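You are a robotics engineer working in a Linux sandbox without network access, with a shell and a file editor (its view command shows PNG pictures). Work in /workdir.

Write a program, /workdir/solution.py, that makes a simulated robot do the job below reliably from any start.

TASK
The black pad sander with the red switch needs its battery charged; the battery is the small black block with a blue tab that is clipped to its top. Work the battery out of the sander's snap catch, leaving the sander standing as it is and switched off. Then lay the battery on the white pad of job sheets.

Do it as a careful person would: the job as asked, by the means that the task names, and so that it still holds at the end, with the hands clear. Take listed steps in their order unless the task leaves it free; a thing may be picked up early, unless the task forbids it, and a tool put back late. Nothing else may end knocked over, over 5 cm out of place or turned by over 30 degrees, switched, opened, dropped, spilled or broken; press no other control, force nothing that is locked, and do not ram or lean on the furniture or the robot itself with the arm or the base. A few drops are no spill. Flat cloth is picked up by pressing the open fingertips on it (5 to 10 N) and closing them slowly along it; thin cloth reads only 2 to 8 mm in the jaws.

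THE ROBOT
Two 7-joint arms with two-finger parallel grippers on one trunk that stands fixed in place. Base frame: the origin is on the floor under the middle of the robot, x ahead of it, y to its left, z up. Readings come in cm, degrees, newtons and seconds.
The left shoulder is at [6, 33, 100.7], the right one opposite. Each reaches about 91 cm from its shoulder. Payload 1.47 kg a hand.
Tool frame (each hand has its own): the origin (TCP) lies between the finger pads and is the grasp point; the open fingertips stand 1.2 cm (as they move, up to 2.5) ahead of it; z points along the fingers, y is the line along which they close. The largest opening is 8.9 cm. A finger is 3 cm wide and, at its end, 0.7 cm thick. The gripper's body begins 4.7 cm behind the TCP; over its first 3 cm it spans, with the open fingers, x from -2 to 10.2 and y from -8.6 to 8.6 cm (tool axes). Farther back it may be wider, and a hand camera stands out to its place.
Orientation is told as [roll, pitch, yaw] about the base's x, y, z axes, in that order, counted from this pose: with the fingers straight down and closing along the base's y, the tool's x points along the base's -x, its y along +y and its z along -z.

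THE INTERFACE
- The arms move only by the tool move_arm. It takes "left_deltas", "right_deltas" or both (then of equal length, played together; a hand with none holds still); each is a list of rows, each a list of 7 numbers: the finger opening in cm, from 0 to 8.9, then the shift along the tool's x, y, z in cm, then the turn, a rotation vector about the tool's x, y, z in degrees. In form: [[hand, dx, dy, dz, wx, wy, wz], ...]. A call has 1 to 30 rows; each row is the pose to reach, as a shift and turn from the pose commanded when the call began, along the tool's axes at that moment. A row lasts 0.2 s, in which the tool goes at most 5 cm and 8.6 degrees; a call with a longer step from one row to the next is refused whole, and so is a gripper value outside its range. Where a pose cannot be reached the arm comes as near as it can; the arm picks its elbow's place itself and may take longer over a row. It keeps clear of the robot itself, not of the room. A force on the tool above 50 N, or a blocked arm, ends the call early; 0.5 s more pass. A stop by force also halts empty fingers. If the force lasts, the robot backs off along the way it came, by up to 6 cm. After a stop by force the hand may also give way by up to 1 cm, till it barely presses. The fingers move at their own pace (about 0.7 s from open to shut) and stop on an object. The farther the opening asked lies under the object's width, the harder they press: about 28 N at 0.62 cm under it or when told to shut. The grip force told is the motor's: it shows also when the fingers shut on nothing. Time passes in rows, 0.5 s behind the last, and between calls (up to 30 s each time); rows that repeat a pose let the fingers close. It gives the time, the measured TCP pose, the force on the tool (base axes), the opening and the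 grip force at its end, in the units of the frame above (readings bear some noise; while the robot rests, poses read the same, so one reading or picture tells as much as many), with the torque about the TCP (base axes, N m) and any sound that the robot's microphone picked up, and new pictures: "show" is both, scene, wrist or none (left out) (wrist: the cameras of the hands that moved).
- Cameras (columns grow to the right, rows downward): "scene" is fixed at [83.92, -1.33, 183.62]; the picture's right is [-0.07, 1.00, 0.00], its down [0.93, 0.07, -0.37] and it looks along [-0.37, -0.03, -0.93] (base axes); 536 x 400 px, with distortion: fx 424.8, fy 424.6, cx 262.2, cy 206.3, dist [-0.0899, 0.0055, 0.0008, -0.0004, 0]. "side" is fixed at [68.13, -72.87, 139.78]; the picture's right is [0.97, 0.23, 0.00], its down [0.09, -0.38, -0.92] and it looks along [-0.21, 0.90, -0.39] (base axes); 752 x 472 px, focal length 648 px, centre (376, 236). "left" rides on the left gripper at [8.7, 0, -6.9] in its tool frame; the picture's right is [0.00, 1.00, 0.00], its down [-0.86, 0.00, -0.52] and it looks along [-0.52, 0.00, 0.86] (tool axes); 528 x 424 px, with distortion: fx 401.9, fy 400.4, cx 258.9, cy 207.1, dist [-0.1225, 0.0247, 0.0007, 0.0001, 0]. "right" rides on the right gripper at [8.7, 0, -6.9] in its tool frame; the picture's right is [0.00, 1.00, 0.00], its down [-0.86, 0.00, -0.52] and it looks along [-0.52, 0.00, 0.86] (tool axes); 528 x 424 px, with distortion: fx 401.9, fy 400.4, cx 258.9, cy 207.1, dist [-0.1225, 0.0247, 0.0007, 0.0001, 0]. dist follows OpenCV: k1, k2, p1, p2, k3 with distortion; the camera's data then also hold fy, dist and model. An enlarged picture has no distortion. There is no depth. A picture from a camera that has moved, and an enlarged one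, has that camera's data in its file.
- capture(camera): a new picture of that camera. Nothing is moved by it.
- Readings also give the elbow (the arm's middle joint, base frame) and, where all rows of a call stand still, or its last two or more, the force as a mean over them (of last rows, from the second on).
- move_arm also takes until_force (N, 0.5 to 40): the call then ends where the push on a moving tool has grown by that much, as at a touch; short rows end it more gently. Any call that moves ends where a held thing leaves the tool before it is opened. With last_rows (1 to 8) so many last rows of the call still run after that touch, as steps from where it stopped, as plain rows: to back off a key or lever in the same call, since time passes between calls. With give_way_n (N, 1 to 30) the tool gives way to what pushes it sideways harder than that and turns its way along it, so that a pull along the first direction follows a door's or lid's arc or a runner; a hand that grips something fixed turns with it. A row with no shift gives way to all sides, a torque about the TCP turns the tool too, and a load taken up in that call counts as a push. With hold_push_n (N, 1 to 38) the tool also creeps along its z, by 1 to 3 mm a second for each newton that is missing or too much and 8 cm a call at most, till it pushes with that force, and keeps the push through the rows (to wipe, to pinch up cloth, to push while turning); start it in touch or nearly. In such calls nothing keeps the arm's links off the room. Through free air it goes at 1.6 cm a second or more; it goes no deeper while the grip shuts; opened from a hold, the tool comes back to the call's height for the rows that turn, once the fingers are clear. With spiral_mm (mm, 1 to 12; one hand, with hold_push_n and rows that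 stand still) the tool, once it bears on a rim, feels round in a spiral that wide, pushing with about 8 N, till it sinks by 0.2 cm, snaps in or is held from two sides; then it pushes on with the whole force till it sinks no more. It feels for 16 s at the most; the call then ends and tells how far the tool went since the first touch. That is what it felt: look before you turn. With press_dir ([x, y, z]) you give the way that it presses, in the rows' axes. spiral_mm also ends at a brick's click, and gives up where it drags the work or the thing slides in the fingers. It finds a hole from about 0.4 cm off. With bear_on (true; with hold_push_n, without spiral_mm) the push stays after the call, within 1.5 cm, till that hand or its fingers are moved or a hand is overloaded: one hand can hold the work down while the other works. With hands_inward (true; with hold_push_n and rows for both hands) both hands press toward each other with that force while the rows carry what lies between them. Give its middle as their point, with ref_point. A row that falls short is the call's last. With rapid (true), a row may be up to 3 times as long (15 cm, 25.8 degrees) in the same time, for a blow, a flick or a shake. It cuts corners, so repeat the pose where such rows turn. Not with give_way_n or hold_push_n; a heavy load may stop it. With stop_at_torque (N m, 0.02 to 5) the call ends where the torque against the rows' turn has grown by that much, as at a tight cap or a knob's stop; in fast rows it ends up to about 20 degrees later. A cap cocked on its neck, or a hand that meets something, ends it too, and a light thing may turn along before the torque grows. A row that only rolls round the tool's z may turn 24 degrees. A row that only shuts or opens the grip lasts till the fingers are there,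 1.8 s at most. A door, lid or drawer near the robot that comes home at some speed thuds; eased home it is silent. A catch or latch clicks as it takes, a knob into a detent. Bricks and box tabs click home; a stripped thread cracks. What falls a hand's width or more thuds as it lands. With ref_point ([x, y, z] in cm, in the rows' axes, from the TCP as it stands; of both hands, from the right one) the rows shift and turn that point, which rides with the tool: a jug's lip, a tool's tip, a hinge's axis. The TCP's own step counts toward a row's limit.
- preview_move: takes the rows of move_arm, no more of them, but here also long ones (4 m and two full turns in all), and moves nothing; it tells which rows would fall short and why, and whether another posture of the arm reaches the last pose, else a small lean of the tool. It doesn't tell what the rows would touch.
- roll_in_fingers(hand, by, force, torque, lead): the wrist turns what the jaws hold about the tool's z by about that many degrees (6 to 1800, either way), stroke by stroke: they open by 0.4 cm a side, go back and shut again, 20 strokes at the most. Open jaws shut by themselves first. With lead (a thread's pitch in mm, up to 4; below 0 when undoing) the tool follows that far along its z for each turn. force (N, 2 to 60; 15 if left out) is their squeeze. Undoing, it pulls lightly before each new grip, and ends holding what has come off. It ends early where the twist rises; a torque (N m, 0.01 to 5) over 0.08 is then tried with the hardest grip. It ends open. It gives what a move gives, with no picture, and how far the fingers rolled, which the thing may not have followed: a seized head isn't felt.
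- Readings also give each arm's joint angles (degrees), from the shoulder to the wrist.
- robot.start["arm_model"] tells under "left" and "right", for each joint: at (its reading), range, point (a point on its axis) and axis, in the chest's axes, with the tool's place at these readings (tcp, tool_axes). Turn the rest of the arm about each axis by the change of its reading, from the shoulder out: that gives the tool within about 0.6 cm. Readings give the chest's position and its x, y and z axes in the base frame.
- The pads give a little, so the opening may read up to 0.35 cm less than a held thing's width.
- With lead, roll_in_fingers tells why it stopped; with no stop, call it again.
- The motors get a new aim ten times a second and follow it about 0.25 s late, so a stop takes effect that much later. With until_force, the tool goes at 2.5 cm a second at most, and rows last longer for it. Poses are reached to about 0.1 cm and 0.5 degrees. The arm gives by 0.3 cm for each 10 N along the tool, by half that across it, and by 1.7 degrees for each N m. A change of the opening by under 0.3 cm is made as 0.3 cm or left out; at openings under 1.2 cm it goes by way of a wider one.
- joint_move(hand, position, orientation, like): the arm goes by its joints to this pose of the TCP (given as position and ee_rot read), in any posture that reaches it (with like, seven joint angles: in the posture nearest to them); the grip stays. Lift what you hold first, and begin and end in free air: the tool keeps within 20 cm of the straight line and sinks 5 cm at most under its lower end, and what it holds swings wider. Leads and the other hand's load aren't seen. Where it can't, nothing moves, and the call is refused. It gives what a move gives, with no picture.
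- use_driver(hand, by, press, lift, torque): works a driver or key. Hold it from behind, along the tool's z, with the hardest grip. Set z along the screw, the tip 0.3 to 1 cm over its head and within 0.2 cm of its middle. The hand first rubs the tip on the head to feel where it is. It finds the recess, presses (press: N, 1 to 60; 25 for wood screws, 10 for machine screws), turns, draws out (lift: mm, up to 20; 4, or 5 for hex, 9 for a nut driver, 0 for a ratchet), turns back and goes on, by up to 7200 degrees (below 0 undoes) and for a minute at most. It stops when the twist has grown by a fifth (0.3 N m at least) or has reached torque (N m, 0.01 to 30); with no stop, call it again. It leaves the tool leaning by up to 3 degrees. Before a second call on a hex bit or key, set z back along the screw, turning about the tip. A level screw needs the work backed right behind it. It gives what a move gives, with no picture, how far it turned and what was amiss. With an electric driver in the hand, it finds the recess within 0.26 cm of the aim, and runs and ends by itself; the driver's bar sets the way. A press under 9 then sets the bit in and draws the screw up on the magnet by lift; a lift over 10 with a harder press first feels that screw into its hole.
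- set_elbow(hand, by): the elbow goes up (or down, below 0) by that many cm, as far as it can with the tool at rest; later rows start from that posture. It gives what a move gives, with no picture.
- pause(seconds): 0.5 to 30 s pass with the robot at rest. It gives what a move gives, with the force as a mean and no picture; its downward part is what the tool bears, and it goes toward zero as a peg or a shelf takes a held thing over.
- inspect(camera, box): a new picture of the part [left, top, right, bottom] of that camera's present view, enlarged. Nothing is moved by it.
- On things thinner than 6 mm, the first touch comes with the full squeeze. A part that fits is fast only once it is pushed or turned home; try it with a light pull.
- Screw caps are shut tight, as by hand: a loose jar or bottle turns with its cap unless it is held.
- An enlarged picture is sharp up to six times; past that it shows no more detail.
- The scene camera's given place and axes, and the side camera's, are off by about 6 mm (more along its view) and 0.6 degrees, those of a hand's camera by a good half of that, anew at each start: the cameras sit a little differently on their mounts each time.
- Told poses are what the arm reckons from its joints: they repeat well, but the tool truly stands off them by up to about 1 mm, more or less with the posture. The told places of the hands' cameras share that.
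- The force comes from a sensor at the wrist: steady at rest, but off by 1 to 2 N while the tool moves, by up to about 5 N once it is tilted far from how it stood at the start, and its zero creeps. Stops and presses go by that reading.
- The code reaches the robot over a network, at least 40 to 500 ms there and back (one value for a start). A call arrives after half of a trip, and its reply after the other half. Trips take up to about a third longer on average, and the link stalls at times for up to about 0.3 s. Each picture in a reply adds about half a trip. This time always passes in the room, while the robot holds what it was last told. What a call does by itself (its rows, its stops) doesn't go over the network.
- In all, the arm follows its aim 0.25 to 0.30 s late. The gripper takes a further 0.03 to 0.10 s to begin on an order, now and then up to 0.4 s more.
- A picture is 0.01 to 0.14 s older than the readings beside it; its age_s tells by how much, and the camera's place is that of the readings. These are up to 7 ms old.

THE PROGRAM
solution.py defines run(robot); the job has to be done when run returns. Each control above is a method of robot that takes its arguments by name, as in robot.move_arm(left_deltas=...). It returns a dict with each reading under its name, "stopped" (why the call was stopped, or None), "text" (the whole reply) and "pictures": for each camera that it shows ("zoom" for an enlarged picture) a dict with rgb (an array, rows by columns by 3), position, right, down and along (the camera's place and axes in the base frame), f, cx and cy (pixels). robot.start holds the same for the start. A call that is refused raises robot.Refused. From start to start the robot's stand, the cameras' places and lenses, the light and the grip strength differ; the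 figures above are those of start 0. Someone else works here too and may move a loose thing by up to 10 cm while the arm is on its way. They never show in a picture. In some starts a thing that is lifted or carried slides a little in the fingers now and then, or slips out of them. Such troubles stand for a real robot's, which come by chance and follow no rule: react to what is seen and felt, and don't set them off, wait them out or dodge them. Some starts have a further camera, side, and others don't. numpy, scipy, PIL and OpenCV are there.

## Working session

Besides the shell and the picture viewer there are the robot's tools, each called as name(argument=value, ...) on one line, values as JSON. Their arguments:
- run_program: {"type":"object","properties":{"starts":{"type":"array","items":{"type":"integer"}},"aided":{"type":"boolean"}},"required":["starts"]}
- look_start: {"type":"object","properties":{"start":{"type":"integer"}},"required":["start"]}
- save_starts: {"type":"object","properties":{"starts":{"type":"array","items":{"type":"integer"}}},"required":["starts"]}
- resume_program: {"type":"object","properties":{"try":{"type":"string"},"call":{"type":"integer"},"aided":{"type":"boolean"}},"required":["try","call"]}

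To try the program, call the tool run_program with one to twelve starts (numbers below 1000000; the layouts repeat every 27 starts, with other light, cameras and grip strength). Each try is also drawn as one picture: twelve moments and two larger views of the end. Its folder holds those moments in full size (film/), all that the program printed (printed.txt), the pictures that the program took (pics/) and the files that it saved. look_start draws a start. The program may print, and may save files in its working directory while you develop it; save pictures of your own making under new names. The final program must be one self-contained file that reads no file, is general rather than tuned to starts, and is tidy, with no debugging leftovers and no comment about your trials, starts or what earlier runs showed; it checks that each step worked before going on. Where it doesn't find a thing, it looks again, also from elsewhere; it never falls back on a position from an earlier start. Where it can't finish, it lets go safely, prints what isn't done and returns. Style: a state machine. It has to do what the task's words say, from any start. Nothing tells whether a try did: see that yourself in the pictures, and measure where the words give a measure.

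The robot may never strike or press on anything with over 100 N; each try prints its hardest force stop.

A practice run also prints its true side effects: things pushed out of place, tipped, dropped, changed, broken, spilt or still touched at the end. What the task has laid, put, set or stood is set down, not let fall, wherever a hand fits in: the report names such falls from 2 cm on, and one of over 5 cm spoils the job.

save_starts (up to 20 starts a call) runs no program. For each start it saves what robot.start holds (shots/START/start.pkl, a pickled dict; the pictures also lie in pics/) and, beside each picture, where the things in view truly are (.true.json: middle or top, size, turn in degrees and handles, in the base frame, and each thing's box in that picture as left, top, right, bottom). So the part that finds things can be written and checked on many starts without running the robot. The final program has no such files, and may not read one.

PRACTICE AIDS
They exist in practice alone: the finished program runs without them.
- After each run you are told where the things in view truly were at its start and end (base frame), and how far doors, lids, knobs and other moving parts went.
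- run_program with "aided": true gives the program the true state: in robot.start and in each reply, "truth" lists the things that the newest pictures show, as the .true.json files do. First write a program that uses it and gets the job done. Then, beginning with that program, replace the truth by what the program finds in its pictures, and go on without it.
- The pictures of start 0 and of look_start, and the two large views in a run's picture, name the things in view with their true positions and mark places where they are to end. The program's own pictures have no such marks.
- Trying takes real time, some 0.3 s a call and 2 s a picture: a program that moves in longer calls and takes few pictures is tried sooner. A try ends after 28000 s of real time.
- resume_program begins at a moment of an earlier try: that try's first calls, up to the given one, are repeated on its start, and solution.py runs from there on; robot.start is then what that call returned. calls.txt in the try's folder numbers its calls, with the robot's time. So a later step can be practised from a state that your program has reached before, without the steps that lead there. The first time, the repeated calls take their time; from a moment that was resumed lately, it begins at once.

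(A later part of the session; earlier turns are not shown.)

```bash
cd /workdir; grep -A100 "pick the" runs/016_start15/trace.txt | cut -c1-75,100-215 | head -40; echo; grep -A100 "pick the" runs/016_start18/trace.txt | cut -c1-215 | head -32
```

```text
  61.2 s  pick the battery up again
      joint_move 65.3 right [29.22, -13.13, 127.2] [0.0, -0.5, -0.2] F[-0.3.  -19.    1.   84.    0.  115. -140.] []
      joint_move 67.4 left [66.44, 12.59, 115.57] [0.3, 55.0, 81.5] F[0.1,  38.   2.  49.  54.  99. -92.] []
      move_arm 69.1 left [66.07, 10.23, 101.32] [0.1, 55.1, 81.3] F[0.5, 0.35.    2.   75.   54.   83. -109.] []
   cpu 2.7  S[ 0.23 -0.04  0.58] 0.7  P[0.16 0.31 0.58] 0.3
  69.1 s  find where the battery lies
      move_arm 77.1 left [66.01, 10.2, 121.02] [-0.1, 55.0, 81.4] F[0.6, 0.0.   5.  21.  54. 106. -78.] ['left hand out of reach, approached as far as the arm can: row 7 (row 7: the arm is st
      move_arm 79.5 left [57.05, 13.63, 121.93] [-0.5, 54.9, 80.8] F[0.4, 05.   0.  73.  55. 100. -95.] []
      joint_move 81.5 left [44.02, 15.49, 122.0] [0.1, -15.2, 0.0] F[0.3, 0-17.   -1.   97.   -8.   87. -151.] []
      move_arm 82.6 right [29.25, -13.17, 131.19] [0.0, -0.2, -0.2] F[-0.2,.  -13.    1.   69.    0.  123. -140.] []
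      joint_move 83.8 right [37.3, -13.18, 131.25] [-0.1, -14.6, -0.1] F[0.38.  -14.    1.   75.   -9.  107. -145.] []
   cpu 5.3  S[0.41 0.29 0.58] 0.7  P[0.16 0.31 0.58] 0.3  B[-0.07 -0.71] -9
  83.8 s  pick the battery up again
      joint_move 89.8 right [29.24, -13.18, 127.15] [0.1, -0.5, -0.2] F[-0.9.  -20.    1.   84.    0.  115. -140.] []
      joint_move 91.8 left [65.22, 12.59, 115.59] [-0.3, 54.8, 88.4] F[0.7, 26.   2.  68.  54.  88. -94.] []
      move_arm 94.3 left [65.09, 10.31, 101.33] [0.5, 55.1, 89.1] F[0.5, 0. 27.    4.   87.   57.   74. -108.] []
   cpu 4.1  S[ 0.16 -0.1   0.58] 0.6  P[0.16 0.31 0.58] 0.3
  94.3 s  find where the battery lies
   cpu 2.6  S[ 0.2  -0.06  0.58] 0.7  P[0.16 0.31 0.58] 0.3  B[-0.27  0.87] 7
  94.3 s  pick the battery up again
      move_arm 102.6 left [64.97, 10.39, 115.41] [0.7, 55.0, 89.3] F[0.4, - 25.   4.  70.  53.  85. -92.] []
      joint_move 103.8 left [64.86, 12.08, 115.68] [-0.3, 40.2, 88.7] F[0.4.  27.   2.  60.  39.  90. -85.] []
      move_arm 105.5 left [64.78, 10.24, 102.98] [0.2, 39.7, 89.3] F[0.3, 05.   3.  82.  40.  72. -95.] []
   cpu 2.9  S[0.72 0.66 0.58] 1.0  P[0.16 0.31 0.58] 0.3  B[-0.34 -0.71] -3
 105.5 s  pick the battery up again
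      move_arm 110.7 left [64.81, 10.3, 115.49] [0.4, 39.6, 89.5] F[0.8, 0..   4.  59.  38.  88. -82.] []
      joint_move 111.8 left [66.4, 12.52, 115.61] [-0.1, 54.8, 79.7] F[0.5, 40.   2.  46.  54. 101. -92.] []
      move_arm 113.7 left [65.92, 10.09, 101.32] [0.1, 55.1, 80.3] F[0.6, -   35.    2.   74.   54.   84. -109.] []
   cpu 3.6  S[ 0.19 -0.03  0.58] 1.0  P[0.16 0.31 0.58] 0.3
 113.7 s  find where the battery lies
      move_arm 121.5 left [65.89, 10.06, 120.25] [0.1, 55.0, 80.3] F[0.4, -49.   7.  25.  52. 105. -80.] ['left hand out of reach, approached as far as the arm can: row 7 (row 7: the arm is s
      move_arm 123.0 left [56.85, 13.6, 121.94] [0.1, 55.1, 80.3] F[0.5, 0.6.  -1.  72.  55. 101. -95.] []
      joint_move 125.1 left [43.94, 15.52, 122.05] [-0.3, -15.1, 0.2] F[0.230.  -17.   -1.   97.   -7.   87. -151.] []
      move_arm 126.2 right [29.27, -13.16, 131.24] [-0.1, 0.1, -0.2] F[-0.439.  -12.    1.   69.    0.  124. -140.] []
      joint_move 127.4 right [37.26, -13.21, 131.25] [0.3, -14.8, -0.3] F[-  38.  -14.    1.   76.   -9.  106. -145.] []
   cpu 4.3  S[0.41 0.21 0.58] 1.0  P[0.16 0.31 0.58] 0.3  B[-0.14 -0.76] -9
 127.4 s  pick the battery up again
NOT DONE: the battery isn't known to lie on the pad; could not pick the batan get at it).

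  51.5 s  pick the battery up again
      move_arm 59.8 right [56.25, -19.6, 122.04] [-35.4, -7.9, 142.7] F[-0.1, 0.0, -0.1] w8.88 J[ 18.  -5. -15.  92.  31.  76.  40.] []
      joint_move 64.5 right [35.74, -16.13, 122.0] [-0.2, 0.0, -0.1] F[-0.2, 0.2, 0.1] w8.88 J[  31.  -19.   -1.   93.   -0.  105. -150.] []
      joint_move 66.8 left [63.56, 8.15, 115.3] [-0.4, 55.1, 83.4] F[0.6, -0.1, 0.7] w8.88 J[  5.  26.  -1.  68.  55.  89. -95.] []
      move_arm 68.7 left [63.17, 5.74, 100.92] [0.3, 54.9, 83.7] F[0.7, 0.1, 1.0] w8.88 J[   7.   28.    2.   86.   57.   74. -109.] []
      move_arm 77.9 left [62.51, -1.59, 95.81] [0.4, 54.9, 84.3] F[0.5, 0.1, 0.9] w8.88 J[  13.   32.    5.   88.   60.   64. -110.] []
      move_arm 80.1 left [62.51, -1.54, 95.83] [0.4, 54.9, 84.3] F[0.4, -0.1, 3.3] w7.41 J[  13.   32.    5.   88.   60.   64. -110.] []
      move_arm 81.8 left [62.49, -1.45, 100.08] [0.3, 54.8, 84.3] F[0.5, 0.1, 0.7] w0.0 J[  13.   30.    5.   86.   58.   66. -105.] ['stopped in row 5 (left hand): the held thing left the tool; the commanded pose i
   cpu 5.1  S[-0.02 -0.1   0.26] -0.3  P[0.05 0.2  0.26] -0.5
  81.8 s  carry the battery to the pad
The battery has left the fingers.
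      move_arm 83.4 left [62.78, 1.8, 104.36] [0.1, 54.8, 84.2] F[0.8, -0.2, 0.9] w0.0 J[  10.   27.    4.   84.   56.   72. -103.] []
      move_arm 86.2 left [62.79, 1.79, 104.36] [0.1, 54.9, 84.2] F[0.6, -0.2, 0.7] w8.88 J[  10.   27.    4.   84.   56.   72. -103.] []
      move_arm 88.0 left [63.34, 6.64, 110.84] [0.0, 54.8, 84.2] F[0.5, -0.2, 0.8] w8.88 J[  5.  25.   3.  76.  54.  82. -98.] []
   cpu 0.0  S[-0.02 -0.1   0.26] -0.3  P[0.05 0.2  0.26] -0.5
  88.0 s  find where the battery lies
   cpu 3.4  S[ 0.07 -0.04  0.26] -0.4  P[0.05 0.2  0.26] -0.5  B[ 0.12 -0.29] -3.3 [5.  6.2 3.4] tilt 0
  88.0 s  pick the battery up again
      move_arm 95.8 left [63.44, 6.66, 115.25] [0.2, 54.8, 84.3] F[0.5, -0.2, 0.6] w8.88 J[  4.  26.   3.  69.  54.  86. -93.] []
      joint_move 97.3 left [63.77, 6.02, 115.3] [0.0, 40.1, 80.7] F[0.6, -0.4, 0.7] w8.88 J[ 12.  34.  -3.  49.  42.  95. -86.] []
      move_arm 99.1 left [63.5, 4.19, 102.69] [0.0, 40.3, 80.6] F[0.7, -0.2, 0.7] w8.88 J[ 15.  29.  -2.  76.  43.  76. -98.] []
   cpu 4.9  S[-0.03 -0.11  0.26] -1.9  P[0.05 0.2  0.26] -0.5
  99.1 s  find where the battery lies
      move_arm 110.8 left [63.44, 4.08, 119.04] [0.0, 40.0, 80.9] F[0.7, -0.7, 0.4] w8.88 J[ 11.  47.   2.  21.  40. 105. -74.] ['left hand out of reach, approached as far as the arm can: row 6 (row 6: the arm is st
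      move_arm 112.8 left [57.57, 7.01, 127.44] [-0.2, 40.1, 81.0] F[1.1, -0.4, 0.3] w8.88 J[  7.  38.   8.  21.  38. 112. -68.] ['left hand out of reach, approached as far as the arm can: row 5 (row 5: the arm is s
      move_arm 114.1 right [35.74, -16.17, 126.03] [-0.1, 0.0, -0.2] F[-0.2, 0.0, 0.3] w8.88 J[  31.  -14.   -1.   81.   -0.  113. -150.] []
      joint_move 115.4 right [43.73, -16.17, 126.04] [0.1, -14.8, 0.1] F[-0.3, 0.3, 0.3] w8.88 J[  30.  -14.   -1.   86.   -7.   95. -153.] []
   cpu 6.8  S[-0.1  -0.11  0.26] -0.3  P[0.05 0.2  0.26] -0.5  B[-0.11 -0.67] -1.5 [5.  6.2 3.4] tilt 0
 115.4 s  pick the battery up again
      joint_move 123.3 right [35.71, -16.13, 122.04] [0.2, -0.4, -0.1] F[-0.1, 0.4, 0.4] w8.88 J[  31.  -19.   -1.   94.   -0.  105. -150.] []
      joint_move 125.2 left [63.54, 7.88, 115.27] [-0.3, 55.2, 82.2] F[0.6, -0.4, 0.5] w8.88 J[  3.  27.   2.  66.  54.  90. -94.] []
      move_arm 127.0 left [63.23, 5.39, 101.0] [0.2, 54.8, 82.9] F[0.5, -0.3, 0.9] w8.88 J[   6.   29.    4.   85.   56.   74. -108.] []
```

```bash
cd /workdir && cat dev/build.sh && wc -l dev/src/*.py && cat dev/src/1_geom.py dev/src/2_things.py
```

```text
#!/bin/bash
# build.sh [extra dev files...]
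cd /workdir
cat dev/src/[1-6]*.py > solution.py
for f in "$@"; do cat dev/$f >> solution.py; done
python3 -m py_compile solution.py && wc -l solution.py
  130 dev/src/1_geom.py
   57 dev/src/2_things.py
  297 dev/src/3_vision.py
  206 dev/src/4_arm.py
  143 dev/src/5_plan.py
  320 dev/src/6_job.py
 1153 total
"""Take the battery off the pad sander and lay it on the pad of job sheets.

One hand steadies the sander by its head, the other pulls the battery straight up
out of the catch and sets it down.  Things are found by fitting outline models to
the pictures.  Lengths are in cm, angles in degrees, forces in newtons.
"""
import collections
import contextlib
import copy
import enum
import itertools
from typing import NamedTuple

import cv2
import numpy as np
from scipy.ndimage import uniform_filter1d
from scipy.spatial import ConvexHull, cKDTree
from scipy.spatial.transform import Rotation

# ---------------------------------------------------------------- geometry

UP = np.array([0.0, 0.0, 1.0])
DOWN_POSE = np.diag([-1.0, 1.0, -1.0])


def turn(axis, degrees):
    c, s = np.cos(np.radians(degrees)), np.sin(np.radians(degrees))
    return np.array({"x": [[1, 0, 0], [0, c, -s], [0, s, c]],
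                     "y": [[c, 0, s], [0, 1, 0], [-s, 0, c]],
                     "z": [[c, -s, 0], [s, c, 0], [0, 0, 1]]}[axis])


def unit(vector):
    return np.asarray(vector, float) / np.linalg.norm(vector)


def wrap(angle, period=360):
    return (angle + period / 2) % period - period / 2


def ramp(value, low, high):
    return np.clip((value - low) / (high - low), 0, 1)


class Place(NamedTuple):
    """Where an upright thing stands: its origin, on its support, and its heading."""
    at: np.ndarray
    yaw: float

    def to_base(self, points):
        return self.at + np.asarray(points, float) @ turn("z", self.yaw).T

    def to_local(self, points):
        return (points - self.at) @ turn("z", self.yaw)

    def at_height(self, height):
        return Place(np.append(self.at[:2], height), self.yaw)

    def differs(self, other, shift, angle):
        return (np.linalg.norm((self.at - other.at)[:2]) > shift
                or abs(wrap(self.yaw - other.yaw)) > angle)


class Pose(NamedTuple):
    """A pose of the tool: the TCP and the tool's axes as columns."""
    at: np.ndarray
    axes: np.ndarray

    def to_base(self, points):
        return self.at + np.asarray(points, float) @ self.axes.T

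    def shifted(self, shift):
        return Pose(self.at + shift, self.axes)

    def back(self, distance):
        return self.shifted(-distance * self.axes[:, 2])

    def turn_to(self, other):
        """The rotation vector, in tool axes, that leads to the other pose."""
        return Rotation.from_matrix(self.axes.T @ other.axes).as_rotvec(degrees=True)

    def towards(self, other, share):
        spin = Rotation.from_rotvec(share * self.turn_to(other), degrees=True)
        return Pose(self.at + share * (other.at - self.at), self.axes @ spin.as_matrix())

    def steps_to(self, other, step, angle_step=6.0):
        return int(np.ceil(max(1, np.linalg.norm(other.at - self.at) / step,
                               np.linalg.norm(self.turn_to(other)) / angle_step)))

    def line_to(self, other, count):
        return [self.towards(other, share) for share in np.linspace(0, 1, count + 1)[1:]]


def tool_axes(heading, pitch, roll=0.0):
    """Fingers down and camera toward the heading; pitch leans the wrist that way."""
    return turn("z", heading) @ turn("x", roll) @ turn("y", pitch) @ np.diag([1.0, -1, -1])


def box(xs, ys, zs):
    return np.array(list(itertools.product(xs, ys, zs)), float)


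def loft(squareness, *sections):
    """A convex body through rounded-square sections (x, half length, half width, z)."""
    angles = np.radians(np.arange(0, 360, 15))
    c, s = np.cos(angles), np.sin(angles)
    radius = (np.abs(c) ** squareness + np.abs(s) ** squareness) ** (-1 / squareness)
    return np.vstack([np.column_stack([x + a * radius * c, b * radius * s, np.full(24, z)])
                      for x, a, b, z in sections])


def block(size, foot=(0, 0, 0), bevel=0.25):
    """A box with bevelled edges, given by its size and the middle of its underside."""
    half = np.array(size) / 2
    corners = box((-1, 1), (-1, 1), (-1, 1))
    faces = [corners * (half - bevel + bevel * axis) for axis in np.eye(3)]
    return np.vstack(faces) + foot + half[2] * UP


def cloud(parts, spacing=0.8):
    """Points that fill convex parts."""
    points = []
    for part in parts:
        grid = box(*(np.linspace(low, high, int((high - low) / spacing) + 2)
                     for low, high in zip(part.min(0), part.max(0))))
        planes = ConvexHull(part).equations
        points += [part, grid[(grid @ planes[:, :3].T + planes[:, 3] < 0.01).all(1)]]
    return np.vstack(points)


# ---------------------------------------------------------------- the things

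DARK, RED, SWITCH = range(1, 4)


class Model(NamedTuple):
    """Convex parts with their colours, in the order in which they are drawn."""
    parts: list
    size: np.ndarray
    period: float             # the turn after which it looks the same
    fair_match: float = 0.65  # confirms it where it is expected
    good_match: float = 0.68  # makes it out anywhere,
    good_view: float = 0.55   # if this much of its outline is seen

    @property
    def middle(self):
        return self.size[2] / 2 * UP

    @property
    def shapes(self):
        return [shape for _, shape in self.parts]

    def placed(self, place):
        return [place.to_base(shape) for shape in self.shapes]


# The sander's x runs from the battery to the nose.
SANDER_SIZE = np.array([14.4, 8.0, 13.1])
HEAD_MIDDLE = np.array([1.7, -0.1, 10.0])
HEAD_WIDTH = 7.3
SWITCH_MIDDLE = np.array([1.05, 0.0, 12.7])
SWITCH_WIDTH = 1.6
BATTERY_SEAT = np.array([-4.75, 0.0, 9.7])
BATTERY_SIZE = np.array([5.0, 6.2, 3.4])
PAD_SIZE = np.array([14.0, 10.0, 0.8])

SANDER_BODY = [
    (RED, loft(14, (1.6, 5.6, 4.0, 0.0), (1.6, 5.6, 4.0, 1.0), (1.6, 5.4, 3.8, 1.7))),
    (DARK, loft(12, (1.6, 5.1, 3.6, 1.7), (1.6, 5.1, 3.6, 2.5))),
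    (DARK, loft(2.6, (1.6, 3.6, 3.4, 2.5), (1.6, 3.6, 3.4, 3.8), (1.6, 2.9, 2.8, 5.3))),
    (DARK, loft(2, (0, 1.2, 1.2, -6.5), (0.3, 1.2, 1.2, -1.0)) @ turn("y", 90).T + 4.7 * UP),
    (DARK, loft(2.6, (1.6, 2.9, 2.8, 5.3), (1.6, 2.9, 2.8, 8.4))),
    (DARK, block((6.2, 5.2, 1.3), (-4.1, 0, 8.4))),
    (DARK, block((3.4, 1.0, 2.0), (1.6, -3.1, 8.0), 0.05)),
    (DARK, loft(2.6, (1.6, 3.0, 2.9, 8.2), (1.6, 3.6, 3.4, 9.3), (1.6, 3.7, 3.5, 10.6),
                (1.6, 3.2, 3.0, 11.7), (1.6, 1.9, 1.8, 12.3))),
]
SANDER_SWITCH = (SWITCH, block((1.7, 1.4, 0.8), SWITCH_MIDDLE - 0.45 * UP, 0.15))
SEATED_BATTERY = (DARK, block(BATTERY_SIZE, BATTERY_SEAT))

SANDER = Model([*SANDER_BODY, SEATED_BATTERY, SANDER_SWITCH], SANDER_SIZE, 360)
BARE_SANDER = Model([*SANDER_BODY, SANDER_SWITCH], SANDER_SIZE, 360)
PAD = Model([], PAD_SIZE, 180, fair_match=0.8, good_match=0.9, good_view=0.65)
LOOSE_BATTERIES = [Model([(DARK, block(size))], size, 180)
                   for size in (np.roll(BATTERY_SIZE, side) for side in range(3))]
```

```bash
cd /workdir && cat dev/src/3_vision.py
```

```text
# ---------------------------------------------------------------- vision

def fill_outline(canvas, eye, projection, points, value):
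    """Paint a convex body as a pinhole camera at the eye sees it."""
    local = (points - eye) @ projection.T
    pixels = np.clip(local[:, :2] / np.maximum(local[:, 2:], 0.5), -3e3, 3e3)
    outline = cv2.convexHull(np.round(pixels * 16).astype(np.int32))
    cv2.fillConvexPoly(canvas, outline, value, shift=4)


def redness(rgb):
    return (rgb[..., 0] - rgb[..., 1:].max(-1)) / (rgb[..., 0] + 0.15)


class View:
    """A picture without distortion or colour cast, and how deep one can see in it."""

    def __init__(self, picture, robot_parts):
        self.eye = np.array(picture["position"], float)
        self.focal = picture["f"]
        lens = np.array([[self.focal, 0, picture["cx"]],
                         [0, picture.get("fy", self.focal), picture["cy"]], [0, 0, 1]])
        self.projection = lens @ np.array([picture[key] for key in ("right", "down", "along")])
        rgb = np.asarray(picture["rgb"], np.float32)
        grey = rgb.mean(2)
        light = np.median(rgb[grey >= np.percentile(grey, 60)], axis=0)
        self.rgb = cv2.undistort(rgb / np.maximum(light, 1), lens,
                                 np.array(picture.get("dist", np.zeros(5)), float))
        self.free_depth = np.full(grey.shape, 1e3, np.float32)
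        self.free_depth = self.behind(robot_parts).free_depth

    def behind(self, parts):
        """The same view, with what these convex parts hide left out."""
        view = copy.copy(self)
        view.free_depth = self.free_depth.copy()
        for part in parts:
            depth = ((part - self.eye) @ self.projection[2]).min()
            if depth > 0.5:
                cover = np.full_like(self.free_depth, 1e3)
                fill_outline(cover, self.eye, self.projection, part, float(depth))
                np.minimum(view.free_depth, cover, out=view.free_depth)
        return view

    def point(self, pixel, depth):
        return self.eye + depth * np.linalg.solve(self.projection, [*pixel, 1.0])


class Patch:
    """A view redrawn on the level square round a point."""

    def __init__(self, view, point, span, scale):
        size = round(span * scale)
        self.eye, self.scale = view.eye, scale
        x, y, z = point - view.eye
        self.projection = np.array([[-z * scale, 0, x * scale - size / 2],
                                    [0, -z * scale, y * scale - size / 2], [0, 0, -1]])
        steps = (np.arange(size) - size / 2) / scale
        self.points = point + np.dstack([*np.meshgrid(steps, steps), np.zeros((size, size))])
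        local = (self.points - view.eye) @ view.projection.T
        depth = local[..., 2]
        pixels = (local[..., :2] / np.maximum(depth, 0.5)[..., None]).astype(np.float32)
        blur = 0.4 * view.focal / scale / np.linalg.norm(point - view.eye)
        source = cv2.GaussianBlur(view.rgb, (0, 0), float(np.clip(blur, 0.5, 5)))
        self.rgb = cv2.remap(source, pixels, None, cv2.INTER_LINEAR,
                             borderMode=cv2.BORDER_REPLICATE)
        free_depth = cv2.remap(view.free_depth, pixels, None, cv2.INTER_NEAREST)
        self.valid = (depth > 2) & (free_depth > depth + 10) & (z < -1)

    def without_specks(self, layer, operation):
        """The layer without lettering and holes: light ones by opening, dark ones by closing."""
        size = 2 * round(0.4 * self.scale) + 1
        disc = cv2.getStructuringElement(cv2.MORPH_ELLIPSE, (size, size))
        return cv2.morphologyEx(layer, operation, disc)


class ColourPatch(Patch):
    """Rates the place of a black or red thing by the colours within its outline."""

    def __init__(self, view, point, span, scale):
        super().__init__(view, point, span, scale)
        grey = self.without_specks(self.rgb[..., :2].mean(2), cv2.MORPH_OPEN)
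        known = grey[self.valid] if self.valid.any() else np.ones(1)
        bench = max(np.median(known[known >= 0.5 * np.percentile(known, 90)]), 0.05)
        reds = redness(self.rgb / bench)
        red = ramp(reds, 0.12, 0.28)
        switch = ramp(reds, 0.2, 0.4) * ramp(self.rgb[..., 0] / bench, 0.35, 0.65)
        dark = 1 - ramp(self.without_specks(grey, cv2.MORPH_CLOSE) / bench, 0.4, 0.65)
        self.shares = np.stack([np.zeros_like(red), dark * (1 - red), red, switch])
        weights = np.array([0, 1, 1, 4], np.float32)[:, None, None]
        self.evidence = (2 * self.shares - 1) * weights * self.valid
        self.index = np.arange(grey.size).reshape(grey.shape)

    def draw(self, model, place):
        labels = np.zeros(self.valid.shape, np.uint8)
        for (colour, _), part in zip(model.parts, model.placed(place)):
            fill_outline(labels, self.eye, self.projection, part, colour)
        return labels

    def pick(self, layers, labels):
        return layers.take(labels.astype(np.intp) * labels.size + self.index)

    def score(self, model, place):
        return self.pick(self.evidence, self.draw(model, place)).sum()

    def judge(self, model, place):
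        """How well the outline is filled and its rim clear, and how much of the rim is seen."""
        labels = self.draw(model, place)
        inside = (labels > 0) & self.valid
        gap = cv2.distanceTransform((labels == 0).astype(np.uint8), cv2.DIST_L2, 3) / self.scale
        rim = (gap > 0.3) & (gap < 1.5)
        if not inside.any() or not self.valid[rim].any():
            return 0.0, 0.0
        filled = self.pick(self.shares, labels)[inside].mean()
        clear = 1 - self.shares[DARK][rim & self.valid].mean()
        return filled * clear, self.valid[rim].mean()


class EdgePatch(Patch):
    """Rates the place of a flat white thing by the step in brightness along its edges."""
    REACHES = np.array([0.4, 0.9, 1.8])  # from the edge, to either side
    SAMPLES = 24                         # along each edge
    FULL_STEP = 0.1

    def __init__(self, view, point, span, scale):
        super().__init__(view, point, span, scale)
        blue = self.without_specks(self.rgb[..., 2], cv2.MORPH_CLOSE)
        lit = self.without_specks(blue, cv2.MORPH_ERODE) > 0.25  # else a dark thing is in the way
        self.shade = np.log(np.where(self.valid & lit, blue, np.nan))

    def shade_at(self, points):
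        local = (points - self.eye) @ self.projection.T
        pixels = (local[..., :2] / np.maximum(local[..., 2:], 0.5)).astype(np.float32)
        return cv2.remap(self.shade, pixels, None, cv2.INTER_LINEAR, borderValue=np.nan)

    def steps(self, model, place):
        """How much lighter it is inside the edges than outside, by reach; NaN where hidden."""
        normals = np.repeat([(1, 0, 0), (-1, 0, 0), (0, 1, 0), (0, -1, 0)], self.SAMPLES, axis=0)
        along = np.tile(np.linspace(-0.9, 0.9, self.SAMPLES), 4)[:, None] * normals[:, [1, 0, 2]]
        edges = (normals + along + 2 * UP) * model.size / 2
        inside, outside = (self.shade_at(place.to_base(edges + reaches[:, None, None] * normals))
                           for reaches in (-self.REACHES, self.REACHES))
        return inside - outside

    def score(self, model, place):
        return np.nansum(np.tanh(self.steps(model, place) / self.FULL_STEP))

    def judge(self, model, place):
        """How much of the edge that is seen has the step, and how much of the edge is seen."""
        steps = self.steps(model, place)[0]
        seen = np.isfinite(steps)
        return ramp(steps[seen], 0.02, 0.08).sum() / max(seen.sum(), 1), seen.mean()


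class Sighting(NamedTuple):
    model: Model
    place: Place
    weight: np.ndarray  # the inverse covariance of the place
    match: float
    seen: float

    def convinces(self, expected):
        """A glimpse confirms a thing where it is expected; elsewhere it takes a good view."""
        if expected and np.linalg.norm(self.place.at - expected.at) < 2:
            return self.match > self.model.fair_match and self.seen > 0.3
        return self.match > self.model.good_match and self.seen > self.model.good_view

    def agrees(self, other, sigmas):
        gap = self.place.at - other.place.at
        spread = np.linalg.inv(self.weight) + np.linalg.inv(other.weight)
        return (self.model is other.model and gap @ np.linalg.solve(spread, gap) < sigmas ** 2
                and abs(wrap(self.place.yaw - other.place.yaw, self.model.period)) < 15)


def sight_weight(sight):
    """A place is less sure the farther it is from the eye, and most so along the line of sight."""
    distance = np.linalg.norm(sight)
    along = np.outer(sight, sight) / distance ** 2
    across_error, along_error = np.hypot((0.2, 0.4), (0.006 * distance, 0.03 * distance))
    return (np.eye(3) - along) / across_error ** 2 + along / along_error ** 2


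def climb(patch, model, place, directions, steps):
    """Pattern search for the best place: shifts along the directions, and turns."""
    moves = [(direction, 0.0) for direction in directions] + [(np.zeros(3), 8.0)]
    best = patch.score(model, place)
    for step in steps:
        for _ in range(12):
            before = best
            for (shift, angle), amount in itertools.product(moves, (step, -step)):
                trial = Place(place.at + amount * shift, place.yaw + amount * angle)
                score = patch.score(model, trial)
                if score > best:
                    best, place = score, trial
            if best == before:
                break
    return place


def fit(view, model, guesses, free_height):
    """Fit a model to a view, beginning with the best of some guesses close together."""
    kind = EdgePatch if model is PAD else ColourPatch
    coarse, fine = (3, (1.0, 0.5)), (8, (0.5, 0.25, 0.12, 0.06))
    for scale, steps in (coarse, fine) if len(guesses) > 1 else (fine,):
        middle = guesses[0].to_base(model.middle)
        patch = kind(view, middle, 20 + model.size[0], scale)
        directions = list(np.eye(3)[:2])
        if free_height:
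            directions.append((middle - view.eye) / 12)
        first = max(guesses, key=lambda guess: patch.score(model, guess))
        guesses = [climb(patch, model, first, directions, steps)]
    match, seen = patch.judge(model, guesses[0])
    return Sighting(model, guesses[0], seen * sight_weight(middle - view.eye), match, seen)


def switch_guesses(view):
    """For each red spot on a dark ground, the places of a sander that has it as its switch."""
    red = (redness(view.rgb) > 0.3) & (view.rgb[..., 0] > 0.3)
    dark = view.rgb[..., 1] < 0.4
    _, _, stats, centres = cv2.connectedComponentsWithStats(red.astype(np.uint8))
    rows, columns = np.indices(red.shape)
    spots = []
    for area, centre in zip(stats[1:, cv2.CC_STAT_AREA], centres[1:]):
        depth = view.focal * SWITCH_WIDTH / np.sqrt(area)
        if 8 < depth < 200:
            radius = np.hypot(columns - centre[0], rows - centre[1]) / np.sqrt(area)
            ring = (radius > 0.9) & (radius < 1.6)
            spots.append((dark[ring].mean() * red[radius < 0.5].mean(), centre, depth))
    for _, centre, depth in sorted(spots, key=lambda spot: -spot[0])[:3]:
        yield [Place(view.point(centre, depth * factor) - turn("z", yaw) @ SWITCH_MIDDLE, yaw)
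               for factor in (1.0, 0.8, 0.9, 1.1, 1.25) for yaw in range(0, 360, 15)]


def peaks(layer, count):
    """The rows and columns of a layer's highest hills."""
    tops = np.argwhere((layer >= cv2.dilate(layer, np.ones((15, 15)))) & (layer > 0))
    return [tuple(top) for top in tops[np.argsort(-layer[tuple(tops.T)])[:count]]]


def pad_guesses(view, near):
    """The places, round a point on the bench, at which most of the pad's edges show."""
    patch = EdgePatch(view, near + PAD_SIZE[2] * UP, 90, 2)
    size, sides = patch.shade.shape, np.round(PAD_SIZE[:2] * patch.scale).astype(int)
    yaws, votes = range(0, 180, 10), []
    for yaw in yaws:
        spin = cv2.getRotationMatrix2D((size[0] / 2, size[1] / 2), yaw, 1)
        shade = cv2.warpAffine(patch.shade, spin, size, borderValue=np.nan)
        vote = np.zeros_like(shade)
        for axis, run, gap in zip((0, 1), sides, sides[::-1]):
            rise = (np.roll(shade, -2, axis) - np.roll(shade, 2, axis)) / patch.FULL_STEP
            edge = run * uniform_filter1d(np.nan_to_num(np.tanh(rise)), run, 1 - axis)
            vote += np.roll(edge, gap // 2, axis) - np.roll(edge, -gap // 2, axis)
        votes.append(cv2.warpAffine(vote, spin, size, flags=cv2.WARP_INVERSE_MAP))
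    best_yaws = np.take(yaws, np.argmax(votes, 0))
    for top in peaks(np.max(votes, 0), 6):
        yield [Place(patch.points[top], best_yaws[top]).at_height(near[2])]


def battery_guesses(view, near):
    """For each dark spot that stands out all round, the places of a battery there."""
    middle = LOOSE_BATTERIES[0].middle
    patch = Patch(view, near + middle, 72, 2)
    darkness = -np.log(np.maximum(cv2.GaussianBlur(patch.rgb[..., 2], (0, 0), 2), 0.15))
    darkness[~patch.valid] = np.nan
    radius = (np.linalg.norm(BATTERY_SIZE) / 2 + 2) * patch.scale
    shifts = [np.round(radius * turn("z", angle)[0, :2]).astype(int) for angle in range(0, 360, 20)]
    ring = np.array([np.roll(darkness, shift, (0, 1)) for shift in shifts])
    ground = np.sort(np.nan_to_num(ring, nan=-9), axis=0)[-4]
    contrast = np.where(patch.valid & (np.isnan(ring).mean(0) < 0.5), darkness - ground, 0)
    for top in peaks(cv2.GaussianBlur(np.maximum(contrast, 0), (0, 0), 3) - 0.03, 4):
        yield [Place(patch.points[top] - middle, yaw) for yaw in range(0, 180, 15)]


def fuse(sightings):
    """One sighting from the best group of those that agree with each other."""
    groups = [[b for b in sightings if a.agrees(b, sigmas=5)] for a in sightings]
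    group = max(groups, key=lambda members: sum(s.match * s.seen for s in members))
    first = group[0]
    weight = sum(s.weight for s in group)
    at = np.linalg.solve(weight, sum(s.weight @ s.place.at for s in group))
    turns = [wrap(s.place.yaw - first.place.yaw, first.model.period) for s in group]
    yaw = first.place.yaw + np.average(turns, weights=[np.trace(s.weight) for s in group])
    match = 1 - np.prod([1 - s.match for s in group])
    return first._replace(place=Place(at, wrap(yaw)), weight=weight, match=match)


def locate(views, models, last, guess=None, free_height=False):
    """The sighting of a thing, looked for at its last place and at the guesses; else None."""
    sightings = []
    for view in views:
        groups = ([[last]] if last else []) + (list(guess(view)) if guess else [])
        for model in models:
            fits = (fit(view, model, group, free_height) for group in groups)
            good = [sighting for sighting in fits if sighting.convinces(last)]
            sightings += sorted(good, key=lambda s: s.match + 0.2 * s.seen)[-1:]
    return fuse(sightings) if sightings else None
```

```bash
cd /workdir && cat dev/src/4_arm.py dev/src/5_plan.py
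```

```text
# ---------------------------------------------------------------- the robot

OPEN = 8.9


def hand_parts(opening):
    """The gripper, its camera and its fingers, as boxes in the tool's frame."""
    half = opening / 2
    tip = np.sqrt(5.5 ** 2 - (half - 0.9) ** 2) - 3.0
    parts = [box((-2.4, 2.4), (-5.2, 5.2), (-8.0, -4.6)),
             box((-3.8, 3.8), (-5.2, 5.2), (-16.0, -8.0)),
             box((-4.0, 4.0), (-4.0, 4.0), (-28.0, -16.0)),
             box((-5.8, -3.5), (-1.7, 1.7), (-12.2, -7.8)),
             box((3.5, 7.5), (-0.6, 0.6), (-13.0, -9.0)),
             box((7.0, 10.6), (-1.4, 1.4), (-10.4, -6.2))]
    finger = [box((-1.6, 1.6), (half, half + 1.5), (tip - 4.0, tip)),
              box((-1.6, 1.6), (half, half + 2.6), (-6.0, tip - 4.0)),
              box((-1.0, 1.0), (5.0, 6.8 + 0.4 * half), (-9.0, tip - 5.6))]
    return parts + finger + [part * (1, -1, 1) for part in finger]


class Kinematics:
    """Forward and inverse kinematics of one arm, from the robot's own arm model."""
    EASY_POSTURE = (30, 20, 0, 90, 0, 70)
    LIMIT_MARGIN = 10
    LEAST_ELBOW_BEND = 35

    def __init__(self, start, side):
        model = start["arm_model"][side]
        self.zero, self.points = np.array(model["at"]), np.array(model["point"])
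        self.joint_axes = np.array([unit(axis) for axis in model["axis"]])
        self.low, self.high = (np.array(model["range"]) + (self.LIMIT_MARGIN, -self.LIMIT_MARGIN)).T
        self.low[3] = self.LEAST_ELBOW_BEND
        tool = Rotation.from_matrix(np.array(model["tool_axes"]).T).as_matrix()
        self.tool = Pose(np.array(model["tcp"]), tool)
        self.chest = Pose(np.array(start["chest position"]), np.array(start["chest axes"]).T)
        self.shoulder = self.chest.to_base(self.points[0])

    def forward(self, angles):
        """The tool's pose, and a point and the axis of each joint."""
        link, points, axes = self.chest, [], []
        spins = Rotation.from_rotvec(self.joint_axes * (angles - self.zero)[:, None], degrees=True)
        for point, axis, spin in zip(self.points, self.joint_axes, spins.as_matrix()):
            points.append(link.to_base(point))
            axes.append(link.axes @ axis)
            link = Pose(link.to_base(point - spin @ point), link.axes @ spin)
        tool = Pose(link.to_base(self.tool.at), link.axes @ self.tool.axes)
        return tool, np.array(points), np.array(axes)

    def inverse(self, goal, angles):
        """Angles near the given ones that reach the goal well within the limits, or None."""
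        for _ in range(50):
            tool, points, axes = self.forward(angles)
            error = np.append(goal.at - tool.at, 20 * tool.axes @ np.radians(tool.turn_to(goal)))
            if np.linalg.norm(error) < 0.1:
                return angles
            jacobian = np.vstack([np.cross(axes, tool.at - points).T, 20 * axes.T])
            for _ in range(2):
                step = jacobian.T @ np.linalg.solve(jacobian @ jacobian.T + 2 * np.eye(6), error)
                jacobian[:, np.where(step > 0, angles >= self.high, angles <= self.low)] = 0
            step = np.degrees(step)
            angles = np.clip(angles + step / max(1, np.abs(step).max() / 15), self.low, self.high)
        return None

    def follows(self, path, angles):
        for pose in path:
            angles = self.inverse(pose, angles)
            if angles is None:
                return False
        return True

    def posture(self, path):
        """Easy angles for the path's first pose from which the rest can be followed, or None."""
        found = [self.inverse(path[0], np.array([*self.EASY_POSTURE, wrist], float))
                 for wrist in (-120, 0, 120)]
        found = sorted((angles for angles in found if angles is not None),
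                       key=lambda angles: np.abs(angles - (*self.EASY_POSTURE, 0))[:6].sum()
                       + 3 * max(0, abs(angles[6]) - 120))
        return next((angles for angles in found if self.follows(path[1:], angles)), None)

    def links(self, angles):
        """Convex parts that enclose the upper arm and the forearm."""
        _, points, _ = self.forward(angles)
        ball = np.vstack([7.5 * np.eye(3), -7.5 * np.eye(3), box(*[(-4.5, 4.5)] * 3)])
        return [np.vstack([points[a] + ball, points[b] + ball]) for a, b in ((1, 3), (3, 5))]


class Hand:
    """One arm with its gripper and camera."""

    def __init__(self, body, side):
        self.body, self.side = body, side
        self.arm = Kinematics(body.readings, side)
        self.opening = OPEN
        self.home = self.pose

    def read(self, name):
        return np.array(self.body.readings[f"{self.side}_{name}"], float)

    @property
    def pose(self):
        spin = Rotation.from_euler("xyz", self.read("ee_rot"), degrees=True)
        return Pose(self.read("position"), spin.as_matrix() @ DOWN_POSE)

    @property
    def width(self):
        return float(self.read("gripper_width"))

    @property
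    def angles(self):
        return self.read("joint angles")

    @property
    def holds(self):
        return self.opening == 0 and self.width > 2.5

    def parts(self):
        pose = self.pose
        return [pose.to_base(part) for part in hand_parts(self.width)]

    def is_at(self, goal):
        return self.pose.steps_to(goal, step=0.7, angle_step=3.0) == 1

    def move(self, *path, **options):
        return self.body.move({self: path}, **options)

    def set_fingers(self, opening):
        self.opening = opening
        self.body.play({self: [self.pose] * 6})

    def rise(self, height):
        """Go up to a height, and in toward the shoulder if the arm is too short for that."""
        for inward in (0.0, 0.15):
            here = self.pose
            aside = inward * (self.arm.shoulder - here.at)[:2]
            gap = height - here.at[2]
            if gap < 1 or self.move(here.shifted(np.append(aside, gap))):
                return True
            if self.body.stopped:
                break
        return False

    def travel(self, goal, *onward):
        """Go to a pose high over the bench, in a posture that suits the poses to follow."""
        angles = self.arm.posture([goal, *onward])
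        if angles is None or not self.rise(goal.at[2]):
            return False
        spin = Rotation.from_matrix(goal.axes @ DOWN_POSE).as_euler("xyz", degrees=True)
        try:
            self.body.call("joint_move", hand=self.side, position=goal.at.tolist(),
                           orientation=spin.tolist(), like=angles.tolist())
        except self.body.robot.Refused:
            return self.move(goal)
        return self.is_at(goal)


class Body:
    """The robot's controls and its newest readings."""
    ROWS_PER_CALL = 30

    def __init__(self, robot):
        self.robot = robot
        self.readings = dict(robot.start)
        self.cameras = list(robot.start["pictures"])
        self.hands = [Hand(self, "left"), Hand(self, "right")]

    @property
    def stopped(self):
        return bool(self.readings["stopped"])

    def other(self, hand):
        return next(other for other in self.hands if other is not hand)

    def call(self, control, **arguments):
        self.readings.update(getattr(self.robot, control)(**arguments))

    def look(self, cameras=None):
        parts = [part for hand in self.hands for part in hand.parts() + hand.arm.links(hand.angles)]
        return [View(self.robot.capture(camera=camera)["pictures"][camera], parts)
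                for camera in cameras or self.cameras]

    def play(self, poses, **options):
        """One call in which each hand goes through its poses, one a row."""
        for hand, own in poses.items():
            here = hand.pose
            rows = [[hand.opening, *(pose.at - here.at) @ here.axes, *here.turn_to(pose)]
                    for pose in own]
            options[f"{hand.side}_deltas"] = np.array(rows).tolist()
        self.call("move_arm", **options)

    def move(self, paths, step=3.0, **options):
        """Move hands in step with each other through their waypoints; True if they arrive."""
        poses = {hand: [hand.pose] for hand in paths}
        for goals in zip(*paths.values()):
            legs = list(zip(poses.values(), goals))
            count = max(own[-1].steps_to(goal, step) for own, goal in legs)
            for own, goal in legs:
                own += own[-1].line_to(goal, count)
        for first in range(1, max(map(len, poses.values())), self.ROWS_PER_CALL):
            rows = {hand: own[first:first + self.ROWS_PER_CALL] for hand, own in poses.items()}
            self.play(rows, **options)
            if self.stopped or not all(hand.is_at(own[-1]) for hand, own in rows.items()):
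                return False
        return True


# ---------------------------------------------------------------- planning

HOLD_PITCH = 10     # the holding hand comes from above, leaning away from the battery
PULL_PITCH = -55    # the pulling hand comes from behind, with its camera on top
HOLD_STAND_OFF = 7
PULL_STAND_OFF = 9
GRIP_HEIGHT = 2.6   # of the TCP over the battery's underside, which the fingertips just clear
HOVER = 3.0
LIFT = 7.0
HEADROOM = 23       # over the bench, from where a hand may swing freely
GAPS = (1.0, 0.4)   # to keep from things; the second only where there is no other way
SAG = 1.0           # by how much the battery may slide down in the fingers


def hold_pose(sander, roll):
    return Pose(sander.to_base(HEAD_MIDDLE), tool_axes(sander.yaw, HOLD_PITCH, roll)).back(0.6)


def hold_path(sander, roll):
    """Viewpoint, stand-off and grip of the hand that steadies the sander."""
    grip = hold_pose(sander, roll)
    return [hold_pose(sander, np.copysign(35, roll)).back(16), grip.back(HOLD_STAND_OFF), grip]


def battery_path(battery, heading, pitch):
    """Viewpoint, stand-off and grip for a battery, at a heading counted from its own."""
    axes = tool_axes(battery.yaw + heading, pitch)
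    grip = Pose(battery.at + GRIP_HEIGHT * UP, axes).back(0.2)
    return [grip.back(12).shifted(4 * UP), grip.back(PULL_STAND_OFF), grip]


def seat(sander):
    return Place(sander.to_base(BATTERY_SEAT), sander.yaw)


def pull_path(sander):
    return battery_path(seat(sander), 0, PULL_PITCH)


def plan_grips(hands, sander):
    """Which hand holds, which pulls, and how far the holding one leans toward its shoulder."""
    by_rank = sorted(hands, key=lambda hand: -sander.to_local(hand.arm.shoulder)[0])
    for holder, puller in (by_rank, by_rank[::-1]):
        if puller.arm.posture(pull_path(sander)) is None:
            continue
        side = -np.sign(sander.to_local(holder.arm.shoulder)[1])
        for roll in side * np.arange(6, 39, 4):
            if holder.arm.posture(hold_path(sander, roll)) is not None:
                return holder, puller, roll
    return None


def is_clear(path, points, obstacles, gap):
    """Whether points that ride with the tool keep off the obstacles along the waypoints."""
    poses = [pose for a, b in zip(path, path[1:]) for pose in a.line_to(b, a.steps_to(b, 1.5))]
    return all(obstacles.query(pose.to_base(points), distance_upper_bound=gap)[0].min() >= gap
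               for pose in reversed(poses))


def plan_pick(hands, battery, sander):
    """A hand and its path to a loose battery, as square to it as the sander allows; else None."""
    obstacles = cKDTree(sander.to_base(cloud(BARE_SANDER.shapes)))
    points = cloud(hand_parts(OPEN))
    options = itertools.product(GAPS, (0, 15, -15, 30, -30), (-40, -55, -25), hands)
    for gap, skew, pitch, hand in options:
        reach = -battery.to_local(hand.arm.shoulder)
        outward = np.degrees(np.arctan2(reach[1], reach[0]))
        for side in sorted((0, 90, 180, 270), key=lambda angle: abs(wrap(angle - outward))):
            view, stand_off, grip = battery_path(battery, side + skew, pitch)
            above = view.shifted((sander.at[2] + HEADROOM - view.at[2]) * UP)
            path = [above, stand_off, grip]
            if (is_clear([*path, grip.shifted(LIFT * UP)], points, obstacles, gap)
                    and hand.arm.posture(path) is not None):
                return hand, path
    return None


class Load(NamedTuple):
    """The battery in a hand: its model, and the tool's pose in the battery's frame."""
    hand: Hand
    model: Model
    grip: Pose

    @classmethod
    def taken(cls, hand, model, place):
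        pose = hand.pose
        return cls(hand, model, Pose(place.to_local(pose.at), turn("z", -place.yaw) @ pose.axes))

    @property
    def place(self):
        pose = self.hand.pose
        spin = pose.axes @ self.grip.axes.T
        return Place(pose.at - spin @ self.grip.at, np.degrees(np.arctan2(spin[1, 0], spin[0, 0])))

    def pose_for(self, place):
        return Pose(place.to_base(self.grip.at), turn("z", place.yaw) @ self.grip.axes)

    def arch(self, place, sander):
        """Up and across to over a place, high enough to pass over the sander."""
        height = sander.at[2] + SANDER_SIZE[2] + 3
        return [self.pose_for(end.at_height(height)) for end in (self.place, place)]

    def points(self):
        """Points of the hand and the battery, in the tool's frame, with room for it to slide."""
        battery = cloud([np.vstack([shape, shape - SAG * UP]) for shape in self.model.shapes])
        return np.vstack([cloud(hand_parts(self.hand.width)),
                          (battery - self.grip.at) @ self.grip.axes])


def margin_on_pad(model, battery, pad):
    """How far the battery's footprint stays inside the pad's edges."""
    corners = pad.to_local(model.placed(battery)[0])
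    return (PAD_SIZE[:2] / 2 - np.abs(corners[:, :2])).min()


def plan_carry(load, pad, sander, other_hand):
    """Waypoints that bring the battery just over the pad, as low as there is room; else None."""
    sander_points = sander.to_base(cloud(BARE_SANDER.shapes))
    obstacles = cKDTree(np.vstack([sander_points, cloud(other_hand.parts(), 1.5)]))
    points, open_points = load.points(), cloud(hand_parts(OPEN))
    here, battery = load.hand.pose, load.place
    aside = turn("z", sander.yaw) @ (0, np.copysign(12, sander.to_local(pad.at)[1]), 0)
    spots = sorted(itertools.product(range(-90, 91, 15), (0, 2.5, -2.5)),
                   key=lambda spot: abs(spot[0]) + 8 * abs(spot[1]))
    for gap, (swing, offset) in itertools.product(GAPS, spots):
        spot = Place(pad.to_base((offset, 0, PAD_SIZE[2])), battery.yaw + swing)
        down = load.pose_for(spot)
        hover = down.shifted(HOVER * UP)
        if (margin_on_pad(load.model, spot, pad) < 0.8
                or not is_clear([hover, down, *way_out(down)], open_points, obstacles, gap)):
            continue
        for route in ([hover], [here.shifted(aside), hover], [*load.arch(spot, sander), hover]):
            if (is_clear([here, *route, down], points, obstacles, gap)
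                    and load.hand.arm.follows([*route, down, *way_out(down)], load.hand.angles)):
                return route
    return None


def way_out(grip):
    """How open fingers leave a battery that lies on something."""
    return [grip.back(4).shifted(2 * UP), grip.back(10).shifted(5 * UP)]
```

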